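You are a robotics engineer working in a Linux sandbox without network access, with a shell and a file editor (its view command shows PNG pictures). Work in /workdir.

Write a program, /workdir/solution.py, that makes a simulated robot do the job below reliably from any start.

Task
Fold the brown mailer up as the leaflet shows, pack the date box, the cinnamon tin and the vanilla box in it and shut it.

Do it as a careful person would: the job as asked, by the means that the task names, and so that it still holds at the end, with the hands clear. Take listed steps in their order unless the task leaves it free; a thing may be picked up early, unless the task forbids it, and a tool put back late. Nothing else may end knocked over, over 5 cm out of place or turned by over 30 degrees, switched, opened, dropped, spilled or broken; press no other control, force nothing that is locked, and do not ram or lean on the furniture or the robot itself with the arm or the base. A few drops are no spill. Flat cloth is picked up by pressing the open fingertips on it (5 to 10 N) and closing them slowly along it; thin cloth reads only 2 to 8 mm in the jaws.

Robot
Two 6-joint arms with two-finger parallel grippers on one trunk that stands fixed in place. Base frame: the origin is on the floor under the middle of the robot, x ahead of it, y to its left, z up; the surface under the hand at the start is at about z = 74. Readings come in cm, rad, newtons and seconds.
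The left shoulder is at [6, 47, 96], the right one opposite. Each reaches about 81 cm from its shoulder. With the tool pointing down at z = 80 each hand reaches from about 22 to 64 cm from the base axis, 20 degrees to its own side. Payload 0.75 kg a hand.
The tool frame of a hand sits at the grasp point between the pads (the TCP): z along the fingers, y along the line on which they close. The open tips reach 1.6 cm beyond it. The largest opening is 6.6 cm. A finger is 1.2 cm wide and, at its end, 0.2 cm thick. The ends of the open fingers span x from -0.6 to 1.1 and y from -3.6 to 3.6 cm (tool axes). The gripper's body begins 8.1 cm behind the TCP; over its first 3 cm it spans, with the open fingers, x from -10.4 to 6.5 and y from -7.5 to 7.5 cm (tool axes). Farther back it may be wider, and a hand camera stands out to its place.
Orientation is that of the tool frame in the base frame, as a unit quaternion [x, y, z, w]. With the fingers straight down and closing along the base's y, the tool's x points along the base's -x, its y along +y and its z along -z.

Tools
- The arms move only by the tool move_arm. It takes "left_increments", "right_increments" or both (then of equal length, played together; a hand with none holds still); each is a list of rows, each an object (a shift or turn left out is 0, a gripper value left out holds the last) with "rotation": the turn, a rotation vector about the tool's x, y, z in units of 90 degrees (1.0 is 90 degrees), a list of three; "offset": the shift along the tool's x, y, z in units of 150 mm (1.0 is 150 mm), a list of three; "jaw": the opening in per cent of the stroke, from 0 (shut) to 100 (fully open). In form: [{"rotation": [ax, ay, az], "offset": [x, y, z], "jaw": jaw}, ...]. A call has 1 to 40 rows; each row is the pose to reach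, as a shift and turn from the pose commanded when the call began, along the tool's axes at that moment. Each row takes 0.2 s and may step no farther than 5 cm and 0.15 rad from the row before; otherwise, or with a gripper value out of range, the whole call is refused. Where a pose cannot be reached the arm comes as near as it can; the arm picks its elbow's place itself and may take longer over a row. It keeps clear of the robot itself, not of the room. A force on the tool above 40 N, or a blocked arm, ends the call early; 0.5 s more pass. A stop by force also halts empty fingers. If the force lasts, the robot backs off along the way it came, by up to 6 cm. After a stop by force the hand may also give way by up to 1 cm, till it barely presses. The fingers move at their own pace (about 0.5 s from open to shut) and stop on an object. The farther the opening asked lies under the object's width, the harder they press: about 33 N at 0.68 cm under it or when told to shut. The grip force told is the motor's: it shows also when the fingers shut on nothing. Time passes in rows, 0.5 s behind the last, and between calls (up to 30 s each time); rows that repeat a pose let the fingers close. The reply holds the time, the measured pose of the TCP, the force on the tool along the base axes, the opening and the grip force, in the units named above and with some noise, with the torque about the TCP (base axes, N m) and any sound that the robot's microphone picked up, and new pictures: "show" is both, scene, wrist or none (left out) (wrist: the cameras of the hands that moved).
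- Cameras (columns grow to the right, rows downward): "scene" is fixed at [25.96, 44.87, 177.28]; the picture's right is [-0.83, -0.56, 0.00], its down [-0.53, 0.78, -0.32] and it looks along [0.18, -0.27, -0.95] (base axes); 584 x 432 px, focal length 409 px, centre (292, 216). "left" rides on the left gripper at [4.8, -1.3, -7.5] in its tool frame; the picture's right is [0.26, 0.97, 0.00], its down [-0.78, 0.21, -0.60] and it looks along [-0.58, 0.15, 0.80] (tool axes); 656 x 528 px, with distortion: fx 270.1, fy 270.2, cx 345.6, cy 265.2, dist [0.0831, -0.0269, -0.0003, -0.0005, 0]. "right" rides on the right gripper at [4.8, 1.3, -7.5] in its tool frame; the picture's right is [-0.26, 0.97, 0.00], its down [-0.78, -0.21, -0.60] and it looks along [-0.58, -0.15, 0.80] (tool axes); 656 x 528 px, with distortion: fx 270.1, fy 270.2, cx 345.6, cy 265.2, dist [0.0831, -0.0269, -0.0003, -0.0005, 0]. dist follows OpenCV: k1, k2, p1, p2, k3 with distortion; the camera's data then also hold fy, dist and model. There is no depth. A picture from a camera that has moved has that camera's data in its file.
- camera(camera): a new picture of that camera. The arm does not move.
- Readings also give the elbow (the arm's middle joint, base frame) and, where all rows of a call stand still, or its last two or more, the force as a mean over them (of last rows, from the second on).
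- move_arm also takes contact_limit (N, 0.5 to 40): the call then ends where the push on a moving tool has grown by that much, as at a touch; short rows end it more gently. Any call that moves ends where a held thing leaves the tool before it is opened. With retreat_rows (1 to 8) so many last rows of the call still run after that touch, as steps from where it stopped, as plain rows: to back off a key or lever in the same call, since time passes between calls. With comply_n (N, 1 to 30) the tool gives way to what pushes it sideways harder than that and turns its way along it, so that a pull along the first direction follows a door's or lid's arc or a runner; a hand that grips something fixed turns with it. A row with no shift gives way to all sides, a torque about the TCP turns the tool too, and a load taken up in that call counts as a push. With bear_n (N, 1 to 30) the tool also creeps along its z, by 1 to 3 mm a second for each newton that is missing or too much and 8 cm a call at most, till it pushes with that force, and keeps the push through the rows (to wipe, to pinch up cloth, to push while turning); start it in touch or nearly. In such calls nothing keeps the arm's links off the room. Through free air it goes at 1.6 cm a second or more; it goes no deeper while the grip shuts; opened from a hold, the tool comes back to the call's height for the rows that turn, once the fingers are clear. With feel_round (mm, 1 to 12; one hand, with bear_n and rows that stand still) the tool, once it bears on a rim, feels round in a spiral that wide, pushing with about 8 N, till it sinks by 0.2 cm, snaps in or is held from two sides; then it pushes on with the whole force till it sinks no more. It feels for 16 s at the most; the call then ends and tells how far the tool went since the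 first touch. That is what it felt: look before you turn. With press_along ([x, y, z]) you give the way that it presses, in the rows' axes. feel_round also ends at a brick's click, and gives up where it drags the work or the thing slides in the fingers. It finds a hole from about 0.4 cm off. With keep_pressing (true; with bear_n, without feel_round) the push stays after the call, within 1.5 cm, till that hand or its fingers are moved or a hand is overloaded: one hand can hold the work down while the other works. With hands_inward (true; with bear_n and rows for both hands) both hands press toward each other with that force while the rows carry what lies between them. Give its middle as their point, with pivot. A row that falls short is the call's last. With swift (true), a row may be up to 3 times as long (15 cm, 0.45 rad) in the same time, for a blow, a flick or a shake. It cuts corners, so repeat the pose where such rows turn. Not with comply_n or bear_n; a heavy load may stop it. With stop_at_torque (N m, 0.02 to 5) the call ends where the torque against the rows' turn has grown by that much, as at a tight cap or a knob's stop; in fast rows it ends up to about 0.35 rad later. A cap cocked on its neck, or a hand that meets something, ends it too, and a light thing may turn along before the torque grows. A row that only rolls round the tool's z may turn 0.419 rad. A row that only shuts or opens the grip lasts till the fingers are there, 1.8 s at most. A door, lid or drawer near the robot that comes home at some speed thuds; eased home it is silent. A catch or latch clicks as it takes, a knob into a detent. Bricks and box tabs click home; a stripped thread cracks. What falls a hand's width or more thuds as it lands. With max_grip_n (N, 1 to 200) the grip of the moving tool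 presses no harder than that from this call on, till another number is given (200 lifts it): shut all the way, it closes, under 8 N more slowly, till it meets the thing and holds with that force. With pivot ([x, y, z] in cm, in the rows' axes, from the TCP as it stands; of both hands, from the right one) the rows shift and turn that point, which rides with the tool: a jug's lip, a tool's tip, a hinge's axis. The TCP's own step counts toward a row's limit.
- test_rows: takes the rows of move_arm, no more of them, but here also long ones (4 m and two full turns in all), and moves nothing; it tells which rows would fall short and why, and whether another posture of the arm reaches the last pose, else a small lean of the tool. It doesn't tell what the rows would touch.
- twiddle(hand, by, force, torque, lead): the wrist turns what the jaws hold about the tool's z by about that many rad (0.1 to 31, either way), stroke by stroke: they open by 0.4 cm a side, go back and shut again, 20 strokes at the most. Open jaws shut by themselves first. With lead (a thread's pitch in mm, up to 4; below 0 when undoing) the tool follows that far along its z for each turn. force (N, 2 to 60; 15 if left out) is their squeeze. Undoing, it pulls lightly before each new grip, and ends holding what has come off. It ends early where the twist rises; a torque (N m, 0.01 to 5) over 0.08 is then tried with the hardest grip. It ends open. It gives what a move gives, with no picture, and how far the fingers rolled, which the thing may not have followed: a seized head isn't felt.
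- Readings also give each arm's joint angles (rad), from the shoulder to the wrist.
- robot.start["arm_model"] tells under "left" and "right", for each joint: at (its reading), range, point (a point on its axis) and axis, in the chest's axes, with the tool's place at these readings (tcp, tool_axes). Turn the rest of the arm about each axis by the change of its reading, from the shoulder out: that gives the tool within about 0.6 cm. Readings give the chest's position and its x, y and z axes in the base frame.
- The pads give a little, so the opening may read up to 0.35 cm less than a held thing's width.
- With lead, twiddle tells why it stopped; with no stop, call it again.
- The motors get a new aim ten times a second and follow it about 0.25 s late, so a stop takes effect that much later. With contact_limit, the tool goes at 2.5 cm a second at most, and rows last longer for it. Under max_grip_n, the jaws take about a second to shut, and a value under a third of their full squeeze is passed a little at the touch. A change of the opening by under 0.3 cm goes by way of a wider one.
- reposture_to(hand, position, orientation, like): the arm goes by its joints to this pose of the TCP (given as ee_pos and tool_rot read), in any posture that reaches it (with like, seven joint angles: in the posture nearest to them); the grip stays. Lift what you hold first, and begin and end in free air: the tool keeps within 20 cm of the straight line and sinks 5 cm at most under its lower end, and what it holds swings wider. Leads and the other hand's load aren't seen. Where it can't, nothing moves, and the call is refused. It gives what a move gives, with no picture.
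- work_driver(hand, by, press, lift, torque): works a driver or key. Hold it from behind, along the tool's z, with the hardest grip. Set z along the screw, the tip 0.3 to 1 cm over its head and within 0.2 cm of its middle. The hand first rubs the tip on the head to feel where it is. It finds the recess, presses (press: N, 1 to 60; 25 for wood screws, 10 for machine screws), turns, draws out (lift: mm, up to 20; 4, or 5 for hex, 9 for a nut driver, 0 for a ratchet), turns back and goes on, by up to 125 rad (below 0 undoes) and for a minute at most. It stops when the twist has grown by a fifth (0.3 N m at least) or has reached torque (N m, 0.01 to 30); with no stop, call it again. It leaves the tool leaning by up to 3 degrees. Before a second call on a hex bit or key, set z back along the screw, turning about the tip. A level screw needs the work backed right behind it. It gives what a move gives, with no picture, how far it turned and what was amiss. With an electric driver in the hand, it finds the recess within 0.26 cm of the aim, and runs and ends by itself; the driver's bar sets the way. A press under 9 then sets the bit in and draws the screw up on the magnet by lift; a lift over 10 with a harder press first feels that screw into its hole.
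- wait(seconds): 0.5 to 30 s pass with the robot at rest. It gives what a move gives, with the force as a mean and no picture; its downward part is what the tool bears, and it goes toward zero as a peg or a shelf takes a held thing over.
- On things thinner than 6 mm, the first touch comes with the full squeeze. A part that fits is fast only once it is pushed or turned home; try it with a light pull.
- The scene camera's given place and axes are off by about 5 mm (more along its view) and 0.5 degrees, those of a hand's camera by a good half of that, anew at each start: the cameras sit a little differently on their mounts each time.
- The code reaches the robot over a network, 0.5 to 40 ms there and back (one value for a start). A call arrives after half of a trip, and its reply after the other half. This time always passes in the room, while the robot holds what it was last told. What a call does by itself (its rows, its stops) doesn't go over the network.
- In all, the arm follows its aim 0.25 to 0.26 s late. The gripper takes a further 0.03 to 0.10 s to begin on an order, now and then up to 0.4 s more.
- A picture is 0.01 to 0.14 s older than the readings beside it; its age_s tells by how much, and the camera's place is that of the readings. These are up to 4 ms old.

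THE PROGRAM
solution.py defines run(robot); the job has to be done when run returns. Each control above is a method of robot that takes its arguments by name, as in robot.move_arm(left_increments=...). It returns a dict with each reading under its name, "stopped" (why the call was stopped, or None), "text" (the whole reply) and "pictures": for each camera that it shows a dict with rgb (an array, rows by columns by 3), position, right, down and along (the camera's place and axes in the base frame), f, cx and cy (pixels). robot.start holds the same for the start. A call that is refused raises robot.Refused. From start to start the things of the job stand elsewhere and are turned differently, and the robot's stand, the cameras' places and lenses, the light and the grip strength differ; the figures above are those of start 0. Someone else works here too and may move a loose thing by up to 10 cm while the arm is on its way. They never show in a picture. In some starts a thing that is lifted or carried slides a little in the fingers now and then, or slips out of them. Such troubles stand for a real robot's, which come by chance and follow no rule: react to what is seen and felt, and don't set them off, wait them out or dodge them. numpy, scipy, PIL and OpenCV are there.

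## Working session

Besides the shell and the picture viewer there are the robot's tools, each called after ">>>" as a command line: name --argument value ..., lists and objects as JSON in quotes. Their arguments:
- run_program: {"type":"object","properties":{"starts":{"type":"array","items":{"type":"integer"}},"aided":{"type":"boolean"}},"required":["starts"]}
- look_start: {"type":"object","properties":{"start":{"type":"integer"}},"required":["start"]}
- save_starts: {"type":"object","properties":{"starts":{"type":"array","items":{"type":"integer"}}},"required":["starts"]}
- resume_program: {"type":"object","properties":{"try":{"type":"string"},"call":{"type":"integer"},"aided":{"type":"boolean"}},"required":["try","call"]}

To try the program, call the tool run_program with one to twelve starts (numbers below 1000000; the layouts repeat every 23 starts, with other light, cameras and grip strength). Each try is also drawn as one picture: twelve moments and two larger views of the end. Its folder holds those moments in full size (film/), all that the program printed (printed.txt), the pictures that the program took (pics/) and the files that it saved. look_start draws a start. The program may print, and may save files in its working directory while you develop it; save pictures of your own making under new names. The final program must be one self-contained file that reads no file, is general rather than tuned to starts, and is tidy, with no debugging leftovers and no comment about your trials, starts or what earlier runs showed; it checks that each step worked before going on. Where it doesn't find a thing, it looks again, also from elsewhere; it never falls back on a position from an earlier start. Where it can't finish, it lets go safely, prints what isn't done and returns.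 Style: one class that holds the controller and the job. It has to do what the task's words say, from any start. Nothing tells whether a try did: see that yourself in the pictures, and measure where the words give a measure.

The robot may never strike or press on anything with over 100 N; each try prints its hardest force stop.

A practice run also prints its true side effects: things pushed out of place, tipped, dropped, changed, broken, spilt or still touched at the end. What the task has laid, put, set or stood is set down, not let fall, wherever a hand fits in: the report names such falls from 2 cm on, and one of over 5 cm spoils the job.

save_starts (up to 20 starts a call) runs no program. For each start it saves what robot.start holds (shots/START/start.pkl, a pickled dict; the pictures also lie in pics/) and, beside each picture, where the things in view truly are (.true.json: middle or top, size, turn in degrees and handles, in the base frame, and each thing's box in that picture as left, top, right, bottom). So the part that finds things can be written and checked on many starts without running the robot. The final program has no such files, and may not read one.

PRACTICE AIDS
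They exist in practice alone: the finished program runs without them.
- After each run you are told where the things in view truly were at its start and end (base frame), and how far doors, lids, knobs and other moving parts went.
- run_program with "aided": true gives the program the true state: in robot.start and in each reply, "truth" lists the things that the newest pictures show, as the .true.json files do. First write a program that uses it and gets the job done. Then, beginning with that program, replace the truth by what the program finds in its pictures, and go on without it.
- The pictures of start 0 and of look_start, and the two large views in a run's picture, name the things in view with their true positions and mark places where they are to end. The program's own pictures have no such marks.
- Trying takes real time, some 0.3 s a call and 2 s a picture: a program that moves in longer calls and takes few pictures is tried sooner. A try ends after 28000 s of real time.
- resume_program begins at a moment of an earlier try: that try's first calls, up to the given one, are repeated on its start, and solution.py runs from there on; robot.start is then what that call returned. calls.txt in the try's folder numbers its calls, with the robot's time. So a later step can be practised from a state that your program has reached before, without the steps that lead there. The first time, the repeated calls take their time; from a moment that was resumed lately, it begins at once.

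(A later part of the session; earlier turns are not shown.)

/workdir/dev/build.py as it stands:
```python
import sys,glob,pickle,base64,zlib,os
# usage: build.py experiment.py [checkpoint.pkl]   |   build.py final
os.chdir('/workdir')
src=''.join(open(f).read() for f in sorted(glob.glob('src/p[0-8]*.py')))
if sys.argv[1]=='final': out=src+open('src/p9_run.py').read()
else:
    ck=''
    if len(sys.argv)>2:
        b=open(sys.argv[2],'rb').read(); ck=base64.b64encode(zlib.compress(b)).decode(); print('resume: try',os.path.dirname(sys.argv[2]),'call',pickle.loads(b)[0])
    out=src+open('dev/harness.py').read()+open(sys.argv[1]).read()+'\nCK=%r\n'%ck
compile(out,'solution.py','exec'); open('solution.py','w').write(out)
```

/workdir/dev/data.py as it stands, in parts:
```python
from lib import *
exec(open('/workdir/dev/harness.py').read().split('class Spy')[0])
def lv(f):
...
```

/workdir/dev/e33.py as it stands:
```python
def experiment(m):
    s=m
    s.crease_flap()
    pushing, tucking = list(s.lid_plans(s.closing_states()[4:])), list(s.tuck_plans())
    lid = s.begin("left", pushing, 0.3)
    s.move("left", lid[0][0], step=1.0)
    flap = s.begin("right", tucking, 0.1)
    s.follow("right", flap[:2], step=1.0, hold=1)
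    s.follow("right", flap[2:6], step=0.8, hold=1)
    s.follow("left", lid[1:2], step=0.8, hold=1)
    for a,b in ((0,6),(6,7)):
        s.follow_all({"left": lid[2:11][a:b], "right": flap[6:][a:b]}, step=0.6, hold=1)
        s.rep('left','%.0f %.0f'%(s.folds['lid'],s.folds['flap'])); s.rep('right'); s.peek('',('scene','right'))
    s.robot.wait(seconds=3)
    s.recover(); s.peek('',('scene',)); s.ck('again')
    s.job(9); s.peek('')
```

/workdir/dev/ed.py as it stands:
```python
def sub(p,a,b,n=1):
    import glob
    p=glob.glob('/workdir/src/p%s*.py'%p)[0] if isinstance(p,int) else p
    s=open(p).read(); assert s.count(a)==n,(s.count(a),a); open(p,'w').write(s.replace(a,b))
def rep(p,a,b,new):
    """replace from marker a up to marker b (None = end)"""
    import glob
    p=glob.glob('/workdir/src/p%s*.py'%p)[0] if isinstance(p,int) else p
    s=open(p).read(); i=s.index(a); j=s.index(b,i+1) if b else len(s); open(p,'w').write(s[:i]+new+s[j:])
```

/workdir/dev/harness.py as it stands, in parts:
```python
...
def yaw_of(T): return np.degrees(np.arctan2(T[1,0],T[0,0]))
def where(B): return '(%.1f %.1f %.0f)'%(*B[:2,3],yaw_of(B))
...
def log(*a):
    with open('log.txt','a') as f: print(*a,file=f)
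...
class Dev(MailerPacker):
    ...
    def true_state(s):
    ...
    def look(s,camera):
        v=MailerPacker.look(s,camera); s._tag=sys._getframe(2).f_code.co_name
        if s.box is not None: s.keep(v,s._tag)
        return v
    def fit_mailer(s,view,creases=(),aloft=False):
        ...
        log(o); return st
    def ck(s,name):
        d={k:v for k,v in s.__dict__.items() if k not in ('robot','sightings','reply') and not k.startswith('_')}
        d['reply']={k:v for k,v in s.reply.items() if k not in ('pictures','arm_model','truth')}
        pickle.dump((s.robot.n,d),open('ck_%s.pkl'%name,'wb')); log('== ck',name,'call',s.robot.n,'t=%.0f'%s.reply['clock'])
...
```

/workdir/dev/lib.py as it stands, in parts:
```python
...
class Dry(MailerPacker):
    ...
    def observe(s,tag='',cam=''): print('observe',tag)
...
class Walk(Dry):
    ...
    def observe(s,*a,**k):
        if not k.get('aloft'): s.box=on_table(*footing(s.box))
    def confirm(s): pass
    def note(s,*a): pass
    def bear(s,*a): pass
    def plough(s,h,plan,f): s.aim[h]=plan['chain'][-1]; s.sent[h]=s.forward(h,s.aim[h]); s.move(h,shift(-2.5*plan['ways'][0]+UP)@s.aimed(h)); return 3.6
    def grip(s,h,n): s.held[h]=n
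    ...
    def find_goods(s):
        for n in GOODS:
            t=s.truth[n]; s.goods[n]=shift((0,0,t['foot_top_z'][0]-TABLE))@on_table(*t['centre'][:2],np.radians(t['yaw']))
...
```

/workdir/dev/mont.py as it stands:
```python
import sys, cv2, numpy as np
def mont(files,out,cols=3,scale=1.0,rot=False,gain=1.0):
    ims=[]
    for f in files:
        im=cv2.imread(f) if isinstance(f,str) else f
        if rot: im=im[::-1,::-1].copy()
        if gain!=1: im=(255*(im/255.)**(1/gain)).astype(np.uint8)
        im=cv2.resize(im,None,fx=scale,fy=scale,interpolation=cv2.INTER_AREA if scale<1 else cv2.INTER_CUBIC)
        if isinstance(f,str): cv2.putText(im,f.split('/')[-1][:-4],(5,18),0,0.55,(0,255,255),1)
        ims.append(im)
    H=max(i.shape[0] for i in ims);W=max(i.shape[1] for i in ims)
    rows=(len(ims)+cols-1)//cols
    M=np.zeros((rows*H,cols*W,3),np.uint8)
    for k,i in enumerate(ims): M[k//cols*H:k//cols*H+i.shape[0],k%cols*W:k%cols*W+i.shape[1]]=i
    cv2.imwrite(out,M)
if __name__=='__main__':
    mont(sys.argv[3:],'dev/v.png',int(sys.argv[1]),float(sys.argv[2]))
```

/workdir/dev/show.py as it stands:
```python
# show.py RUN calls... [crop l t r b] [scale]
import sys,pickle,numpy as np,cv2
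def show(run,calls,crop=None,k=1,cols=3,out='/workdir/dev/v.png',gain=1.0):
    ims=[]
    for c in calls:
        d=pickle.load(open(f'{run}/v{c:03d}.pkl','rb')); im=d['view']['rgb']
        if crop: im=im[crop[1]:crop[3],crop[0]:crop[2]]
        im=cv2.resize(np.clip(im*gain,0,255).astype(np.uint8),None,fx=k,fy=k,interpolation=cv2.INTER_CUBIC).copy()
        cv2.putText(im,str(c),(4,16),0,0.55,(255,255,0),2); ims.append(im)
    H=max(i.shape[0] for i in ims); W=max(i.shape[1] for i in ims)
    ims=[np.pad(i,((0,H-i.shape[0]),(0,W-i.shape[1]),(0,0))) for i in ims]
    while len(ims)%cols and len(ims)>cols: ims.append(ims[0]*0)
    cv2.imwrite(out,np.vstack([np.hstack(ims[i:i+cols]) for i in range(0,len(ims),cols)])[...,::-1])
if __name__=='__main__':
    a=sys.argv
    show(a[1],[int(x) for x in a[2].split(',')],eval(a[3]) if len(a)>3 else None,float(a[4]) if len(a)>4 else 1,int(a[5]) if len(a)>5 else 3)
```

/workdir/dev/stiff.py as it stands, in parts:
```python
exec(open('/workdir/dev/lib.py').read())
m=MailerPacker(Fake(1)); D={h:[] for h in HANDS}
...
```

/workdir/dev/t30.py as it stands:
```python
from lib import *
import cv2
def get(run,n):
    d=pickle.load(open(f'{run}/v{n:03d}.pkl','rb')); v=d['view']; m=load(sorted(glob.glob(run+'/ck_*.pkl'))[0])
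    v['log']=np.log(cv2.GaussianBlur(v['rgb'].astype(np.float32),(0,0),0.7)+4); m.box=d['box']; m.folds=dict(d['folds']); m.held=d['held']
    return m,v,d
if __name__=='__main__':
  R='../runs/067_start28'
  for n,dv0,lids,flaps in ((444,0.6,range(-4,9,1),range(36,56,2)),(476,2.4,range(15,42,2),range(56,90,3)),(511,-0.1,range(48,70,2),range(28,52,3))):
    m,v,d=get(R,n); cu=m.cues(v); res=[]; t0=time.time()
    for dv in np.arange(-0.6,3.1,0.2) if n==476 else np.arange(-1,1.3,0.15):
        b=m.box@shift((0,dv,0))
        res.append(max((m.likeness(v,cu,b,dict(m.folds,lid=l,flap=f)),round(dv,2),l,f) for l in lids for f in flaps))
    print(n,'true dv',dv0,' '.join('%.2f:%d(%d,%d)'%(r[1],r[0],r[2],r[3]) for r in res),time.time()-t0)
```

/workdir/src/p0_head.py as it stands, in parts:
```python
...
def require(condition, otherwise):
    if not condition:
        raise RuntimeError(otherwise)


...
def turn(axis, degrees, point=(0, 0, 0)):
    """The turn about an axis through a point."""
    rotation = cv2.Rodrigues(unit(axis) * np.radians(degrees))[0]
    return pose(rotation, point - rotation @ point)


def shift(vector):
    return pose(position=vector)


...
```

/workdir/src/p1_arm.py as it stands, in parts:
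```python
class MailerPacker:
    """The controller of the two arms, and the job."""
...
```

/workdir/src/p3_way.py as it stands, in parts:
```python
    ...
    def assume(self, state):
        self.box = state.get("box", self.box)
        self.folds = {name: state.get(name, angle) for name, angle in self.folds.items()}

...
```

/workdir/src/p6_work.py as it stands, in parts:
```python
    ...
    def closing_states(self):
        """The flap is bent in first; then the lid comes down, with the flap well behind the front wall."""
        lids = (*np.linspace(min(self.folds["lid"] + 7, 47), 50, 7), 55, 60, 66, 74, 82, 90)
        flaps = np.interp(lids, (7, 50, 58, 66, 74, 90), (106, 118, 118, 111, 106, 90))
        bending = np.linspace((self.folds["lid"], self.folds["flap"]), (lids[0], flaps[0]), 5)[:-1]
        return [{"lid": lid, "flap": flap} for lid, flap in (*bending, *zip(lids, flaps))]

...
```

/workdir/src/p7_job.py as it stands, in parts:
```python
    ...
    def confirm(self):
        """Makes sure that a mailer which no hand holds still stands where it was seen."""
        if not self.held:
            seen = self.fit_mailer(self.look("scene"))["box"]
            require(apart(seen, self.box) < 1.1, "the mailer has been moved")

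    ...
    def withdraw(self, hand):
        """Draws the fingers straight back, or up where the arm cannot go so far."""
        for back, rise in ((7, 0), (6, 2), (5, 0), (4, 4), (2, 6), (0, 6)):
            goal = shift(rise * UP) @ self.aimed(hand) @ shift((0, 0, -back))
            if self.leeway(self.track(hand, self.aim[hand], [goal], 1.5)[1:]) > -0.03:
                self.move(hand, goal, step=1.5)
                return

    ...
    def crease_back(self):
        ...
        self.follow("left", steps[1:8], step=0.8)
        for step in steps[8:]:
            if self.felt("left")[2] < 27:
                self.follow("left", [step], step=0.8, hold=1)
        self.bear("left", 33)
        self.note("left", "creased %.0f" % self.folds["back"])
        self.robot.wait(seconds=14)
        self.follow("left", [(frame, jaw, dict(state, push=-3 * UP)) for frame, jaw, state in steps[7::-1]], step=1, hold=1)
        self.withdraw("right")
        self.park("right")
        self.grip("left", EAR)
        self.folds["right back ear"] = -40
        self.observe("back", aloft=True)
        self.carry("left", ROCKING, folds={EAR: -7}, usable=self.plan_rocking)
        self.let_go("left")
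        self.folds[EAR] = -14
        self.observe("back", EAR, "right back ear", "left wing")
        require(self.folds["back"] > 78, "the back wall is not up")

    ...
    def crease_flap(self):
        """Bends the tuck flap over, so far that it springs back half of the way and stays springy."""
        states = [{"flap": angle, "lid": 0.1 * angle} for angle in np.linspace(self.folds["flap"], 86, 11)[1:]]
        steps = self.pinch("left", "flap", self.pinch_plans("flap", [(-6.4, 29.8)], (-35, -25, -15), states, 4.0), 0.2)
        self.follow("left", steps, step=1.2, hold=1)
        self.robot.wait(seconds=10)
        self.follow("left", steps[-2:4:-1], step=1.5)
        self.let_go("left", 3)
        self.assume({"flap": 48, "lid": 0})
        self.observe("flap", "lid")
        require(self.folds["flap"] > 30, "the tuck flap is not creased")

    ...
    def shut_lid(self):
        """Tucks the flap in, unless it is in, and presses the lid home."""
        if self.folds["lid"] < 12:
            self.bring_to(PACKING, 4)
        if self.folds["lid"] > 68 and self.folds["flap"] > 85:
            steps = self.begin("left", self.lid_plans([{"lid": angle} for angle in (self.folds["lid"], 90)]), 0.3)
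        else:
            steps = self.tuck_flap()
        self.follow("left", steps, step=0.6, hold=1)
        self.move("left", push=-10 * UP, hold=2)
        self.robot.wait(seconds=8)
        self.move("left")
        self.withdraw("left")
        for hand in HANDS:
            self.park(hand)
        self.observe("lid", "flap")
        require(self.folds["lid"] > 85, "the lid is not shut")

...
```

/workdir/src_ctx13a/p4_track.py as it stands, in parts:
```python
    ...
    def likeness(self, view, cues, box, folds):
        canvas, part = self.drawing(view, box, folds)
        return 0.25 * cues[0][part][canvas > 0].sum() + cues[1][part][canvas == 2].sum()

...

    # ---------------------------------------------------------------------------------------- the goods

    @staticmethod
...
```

```bash
cd /workdir/dev; cat > t31.py <<'E'
from ed import *
sub(4,'''    # ---------------------------------------------------------------------------------------- the goods
''','''    def observe_lid(self):
        """Looks how the lid and its flap stand. From behind, a lower lid looks much like a mailer that stands
        farther off, so each distance is tried in turn."""
        view = self.look("scene")
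        cues, seen = self.cues(view), self.fit_mailer(view, ("lid", "flap"))

        def score(state):
            return self.likeness(view, cues, state["box"], state)

        def best_at(offset):
            state = dict(seen, box=seen["box"] @ shift((0, offset, 0)))
            for lid, flap in ((3, -3), (0, 4), (1, -1), (0, 1)):
                state = max((dict(state, lid=np.clip(state["lid"] + k * lid, -4, 92),
                                  flap=np.clip(state["flap"] + k * flap, 0, 115)) for k in range(-7, 8)), key=score)
            return state

        self.assume(max(map(best_at, np.arange(-3, 3.1, 0.2)), key=score))

    def flap_sticks_out(self):
        """Whether the tuck flap is to be seen beyond the lid's edge; one that is tucked in is hidden under it."""
        view = self.look("scene")
        cues = self.cues(view)
        return max(range(110, 10, -5), key=lambda angle: self.likeness(view, cues, self.box, dict(self.folds, flap=angle))) < 80

    # ---------------------------------------------------------------------------------------- the goods
''')
sub(7,'''        self.observe("flap", "lid")
''','''        self.observe_lid()
''')
sub(7,'''        self.observe("lid", "flap")
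''','''        self.observe_lid()
''')
sub(7,'''        self.withdraw("right")
        return lid[11:]
''','''        self.withdraw("right")
        require(not self.flap_sticks_out(), "the tuck flap is not behind the front wall")
        return lid[11:]
''')
sub(7,'''            if not self.held:
                self.find_goods()
''','''            if "flap" in self.worked:
                self.observe_lid()
            if not self.held:
                self.find_goods()
''')
sub(6,'(106, 118, 118, 111, 106, 90)','(106, 120, 120, 112, 106, 90)')
sub('/workdir/dev/harness.py','''    def ck(s,name):''','''    def observe_lid(s):
        MailerPacker.observe_lid(s); t=s.true_state(); T={n:s.robot.new.get('brown mailer '+k,{}).get('now') for n,k in (('lid','lid'),('flap','tuck flap'))}
        log('   [%d] lid scan %s lid=%.0f flap=%.0f'%(s.robot.n,where(s.box),s.folds['lid'],s.folds['flap']),T,(np.linalg.inv(s.fix@t[0])@s.box)[:2,3] if t else '')
    def ck(s,name):''')
sub('/workdir/dev/lib.py','''    def confirm(s): pass
''','''    def confirm(s): pass
    def observe_lid(s): pass
    def flap_sticks_out(s): return False
''')
E
python3 t31.py; cat > t32.py <<'E'
from t30 import *
R='../runs/067_start28'
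for n in (440,470,499,506,534,541,568):
    m,v,d=get(R,n); m.look=lambda c:v; t0=time.time(); m.observe_lid(); print(n,'%.2f %.2f %.0f'%(*m.box[:2,3],yaw_of(m.box)),round(m.folds['lid']),round(m.folds['flap']),'%.1fs'%(time.time()-t0))
for run,ns in (('065',(472,475)),):
  for n in ns:
    m,v,d=get('../runs/%s_start28'%run,n); m.look=lambda c:v; cu=m.cues(v); print(n,v['camera'],m.folds['lid'],[int(m.likeness(v,cu,m.box,dict(m.folds,flap=a))) for a in range(110,10,-10)])
E
OMP_NUM_THREADS=1 python3 t32.py; grep "534\|541\|546\|568" ../runs/067_start28/log.txt | cut -c1-150
```

```text
440 32.87 11.93 -4 1 48 3.4s
470 32.82 12.33 -2 38 63 3.8s
499 32.81 12.30 -3 59 39 3.4s
506 32.85 12.25 -3 62 36 3.5s
534 33.23 16.25 -4 64 34 3.7s
541 33.06 16.62 -4 57 33 3.5s
568 33.49 15.76 -5 67 57 3.1s
472 scene 60 [1839, 1839, 1769, 1518, 1374, 1201, 1073, 962, 843, 750]
475 scene 66 [1662, 1662, 1711, 1456, 1336, 1192, 1012, 899, 793, 696]
   [534] shut_lid (33.0 13.3 -4) moved [0.1 1.  0. ] [ 0.  0. -1.] lid=57 flap=72
!! [534] t=928 the lid shut: the lid is not shut (shut_lid)
== ck f534 call 534 t=928
   [541] recover (33.2 16.6 -4) moved [0.  3.3 0. ] [0. 0. 0.] lid=65 flap=27 Lwing=89 Rwing=85
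   [546] begin (33.2 16.6 -4) moved [0. 0. 0.] [0. 0. 0.]   ERR [0.  0.1 0. ] [0. 0. 0.] lid 57 not 65 flap 36 not 27
   [568] shut_lid (33.2 12.8 -5) moved [ 0.3 -3.8  0. ] [ 0.  0. -1.] lid=70 flap=79
!! [568] t=986 the lid shut: the lid is not shut (shut_lid)
== ck f568 call 568 t=986
```

```bash
cd /workdir; echo "MAXFAIL=1" >> dev/e33.py; python3 dev/build.py dev/e33.py runs/063_start28/ck_s9.pkl
```

```text
resume: try runs/063_start28 call 421
```

>>> resume_program --try "runs/063_start28" --call 421 --aided true

```text
start 28: the program ran to its end; ended at 874 s after 79 calls; force stops 0; side effects: none; picture: runs/068_start28/film.png
truly, at the start (base frame, cm): brown mailer middle [36.3, 28.6, 74.1], turned -66.0 degrees; date box middle [59.5, -12.3, 76.4], turned 81.0 degrees; brown mailer inside top [36.7, 28.8, 74.3], turned -66.0 degrees; cinnamon tin middle [51.0, -11.4, 76.4], turned 84.0 degrees; vanilla box middle [43.4, -10.7, 76.4], turned 87.0 degrees; brown mailer back wall middle [45.3, 32.5, 74.1], turned to -0.0 degrees (shut 90.0, open 0.0); brown mailer right back ear middle [50.3, 20.8, 74.1], turned to 0.0 degrees (shut 90.0, open 0.0); brown mailer right outer wall middle [41.9, 15.8, 74.1], turned to 0.0 degrees (shut 90.0, open 0.0); brown mailer right wall top middle [43.5, 12.1, 74.1], turned to 0.0 degrees (shut 90.0, open 0.0); brown mailer lid middle [54.1, 36.4, 74.1], turned to -0.0 degrees (shut 90.0, open 0.0); brown mailer front wall middle [27.3, 24.7, 74.1], turned to 0.0 degrees (shut 90.0, open 0.0); brown mailer right lid wing middle [58.9, 25.4, 74.1], turned to 0.0 degrees (shut 90.0, open 0.0); brown mailer right front ear middle [32.5, 13.1, 74.1], turned to -0.0 degrees (shut 90.0, open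 0.0); brown mailer left back ear middle [40.1, 44.2, 74.1], turned to 0.0 degrees (shut 90.0, open 0.0); brown mailer right inner wall middle [45.1, 8.5, 74.1], turned to 0.0 degrees (shut 90.0, open 0.0); brown mailer left outer wall middle [30.7, 41.5, 74.1], turned to 0.0 degrees (shut 90.0, open 0.0)
truly, at the end (base frame, cm): red napkin middle [60.3, 71.3, 77.5]; blue tea towel middle [65.6, 74.4, 75.9]
truly, parts that move: brown mailer back wall turns from 90 (shut) to 0 (open) degrees: -0 at the start, -0 to 91.1 on the way, 91.1 at the end; brown mailer right back ear turns from 90 (shut) to 0 (open) degrees: 0 at the start, 0 to 0 on the way, 0 at the end; brown mailer right outer wall turns from 90 (shut) to 0 (open) degrees: 0 at the start, 0 to 89.7 on the way, 89.7 at the end; brown mailer right wall top turns from 90 (shut) to 0 (open) degrees: 0 at the start, 0 to 81 on the way, 81 at the end; brown mailer lid turns from 90 (shut) to 0 (open) degrees: -0 at the start, -1 to 87.1 on the way, 55.4 at the end; brown mailer front wall turns from 90 (shut) to 0 (open) degrees: 0 at the start, 0 to 89 on the way, 88.9 at the end; brown mailer right lid wing turns from 90 (shut) to 0 (open) degrees: 0 at the start, 0 to 89.1 on the way, 88.6 at the end; brown mailer right front ear turns from 90 (shut) to 0 (open) degrees: -0 at the start, -0 to -0 on the way, -0 at the end
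!! [500] t=874 the lid shut: the lid is not shut (shut_lid)
enough
```

```bash
cd /workdir; R=$(ls -d runs/* | tail -1); echo $R; cat $R/log.txt | cut -c1-200 | head -30
```

```text
runs/068_start28
   [427] begin (32.6 10.7 -5) moved [-0.3 -0.1  0. ] [0. 0. 0.] 
   [440] observe_lid (32.7 11.6 -5) moved [-0.2  0.8  0. ] [0. 0. 0.] lid=0 flap=40
   [440] lid scan (32.7 11.6 -5) lid=0 flap=40 {'lid': 1.3, 'flap': None} 
   [444] begin (32.7 11.6 -5) moved [0. 0. 0.] [0. 0. 0.]   ERR [-0.2 -0.4  0. ] [0. 0. 0.] flap 45 not 40
   [450] begin (32.7 11.6 -5) moved [0. 0. 0.] [0. 0. 0.]   ERR [-0.2 -0.4  0. ] [0. 0. 0.] flap 45 not 40
   [454] 50 120 l tip [ 0.1 -0.4 13.3] err [ 0.1  0.2 -0.1] F [-2.   4.8  1.4] w 4.98
   [454]  r tip [ 0.  -4.  10.7] err [ 0. -0.  0.] F [-0.7 -2.4  1.6] w 0.01
   [456] t=802.7 peek  lid=50 back=91 flap=114 front=89 Lwing=90 Rwing=88 lid[ 0.2  1.8 11.3] flap[ 0.2 -3.7 11.9]
   [457] 55 120 l tip [ 0.2 -0.9 12.9] err [0.2 0.3 0.1] F [-2.1  3.1  2. ] w 4.98
   [457]  r tip [ 0.  -4.3  9.7] err [ 0.  -0.  -0.1] F [-0.1 -2.9  2.6] w 0.01
   [459] t=803.9 peek  flap=114 lid=54 front=89 Lwing=90 Rwing=89 back=91 lid[ 0.1  1.5 10.9] flap[ 0.1 -4.  11. ]
   [470] recover (32.6 9.8 -4) moved [ 0.1 -1.7  0. ] [0. 0. 1.] lid=19 flap=86 Lwing=88 Rwing=85
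   [471] observe_lid (32.9 12.3 -4) moved [0.1 2.4 0. ] [0. 0. 0.] lid=35 flap=66
   [471] lid scan (32.9 12.3 -4) lid=35 flap=67 {'lid': None, 'flap': None} 
   [473] t=819.8 peek   
== ck again call 473 t=820
   [477] begin (32.9 12.3 -4) moved [0. 0. 0.] [0. 0. 0.] 
   [482] begin (32.9 12.3 -4) moved [0. 0. 0.] [0. 0. 0.] 
   [486] tucked l tip [ 0.  -2.  11.4] err [0.  0.1 0.1] F [-2.2  3.6  2.1] w 4.98
   [486] tucked r tip [-0.2 -5.   8.9] err [-0.2  0.1  0. ] F [0.5 0.3 1. ] w 0.01
   [500] observe_lid (33.1 14.3 -4) moved [0.1 2.  0. ] [ 0.  0. -1.] lid=56 flap=43
   [500] lid scan (33.1 14.3 -4) lid=54 flap=45 {'lid': None, 'flap': None} 
!! [500] t=874 the lid shut: the lid is not shut (shut_lid)
== ck f500 call 500 t=874
```

```bash
cd /workdir/dev; ls ../runs/068_start28/v*.pkl | tail -5 | xargs -n1 basename | tr '\n' ' '; cat > t32.py <<'E'
from t30 import *
for run,ns in (('065',(472,475)),('068',(458,488,))):
  for n in ns:
    m,v,d=get('../runs/%s_start28'%run,n); m.look=lambda c:v; B=m.box; print(n,d['tag'],round(m.folds['lid']),round(m.folds['flap']),end=' -> '); m.observe_lid(); print((np.linalg.inv(B)@m.box)[:2,3],round(m.folds['lid']),round(m.folds['flap']))
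E
OMP_NUM_THREADS=1 python3 t32.py; python3 show.py ../runs/068_start28 458,488 "(290,150,470,310)" 3 2
```

```text
v473.pkl v477.pkl v482.pkl v488.pkl v500.pkl 472 experiment 60 110 -> [ 0.2  -0.03] 61 93
475 experiment 66 108 -> [ 0.22 -0.14] 71 82
458 experiment 55 120 -> [0.16 0.65] 64 89
488 tuck_flap 66 112 -> [0.05 2.14] 76 59
```

View /workdir/dev/v.png

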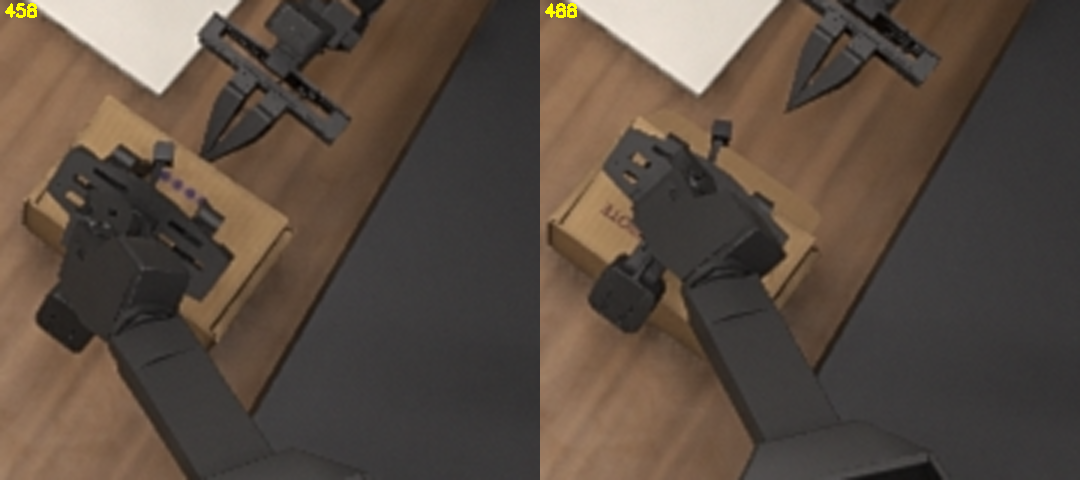

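```bash
cd /workdir; wc -l src/*.py; ls runs | tail -12; cp -r src src_ctx14a
```

```text
   257 src/p0_head.py
   187 src/p1_arm.py
   148 src/p2_see.py
   205 src/p3_way.py
   211 src/p4_track.py
   165 src/p5_fold.py
   178 src/p6_work.py
   580 src/p7_job.py
  1931 total
062_start26
062_start28
062_start50
063_start23
063_start26
063_start28
063_start50
064_start28
065_start28
066_start28
067_start28
068_start28
```

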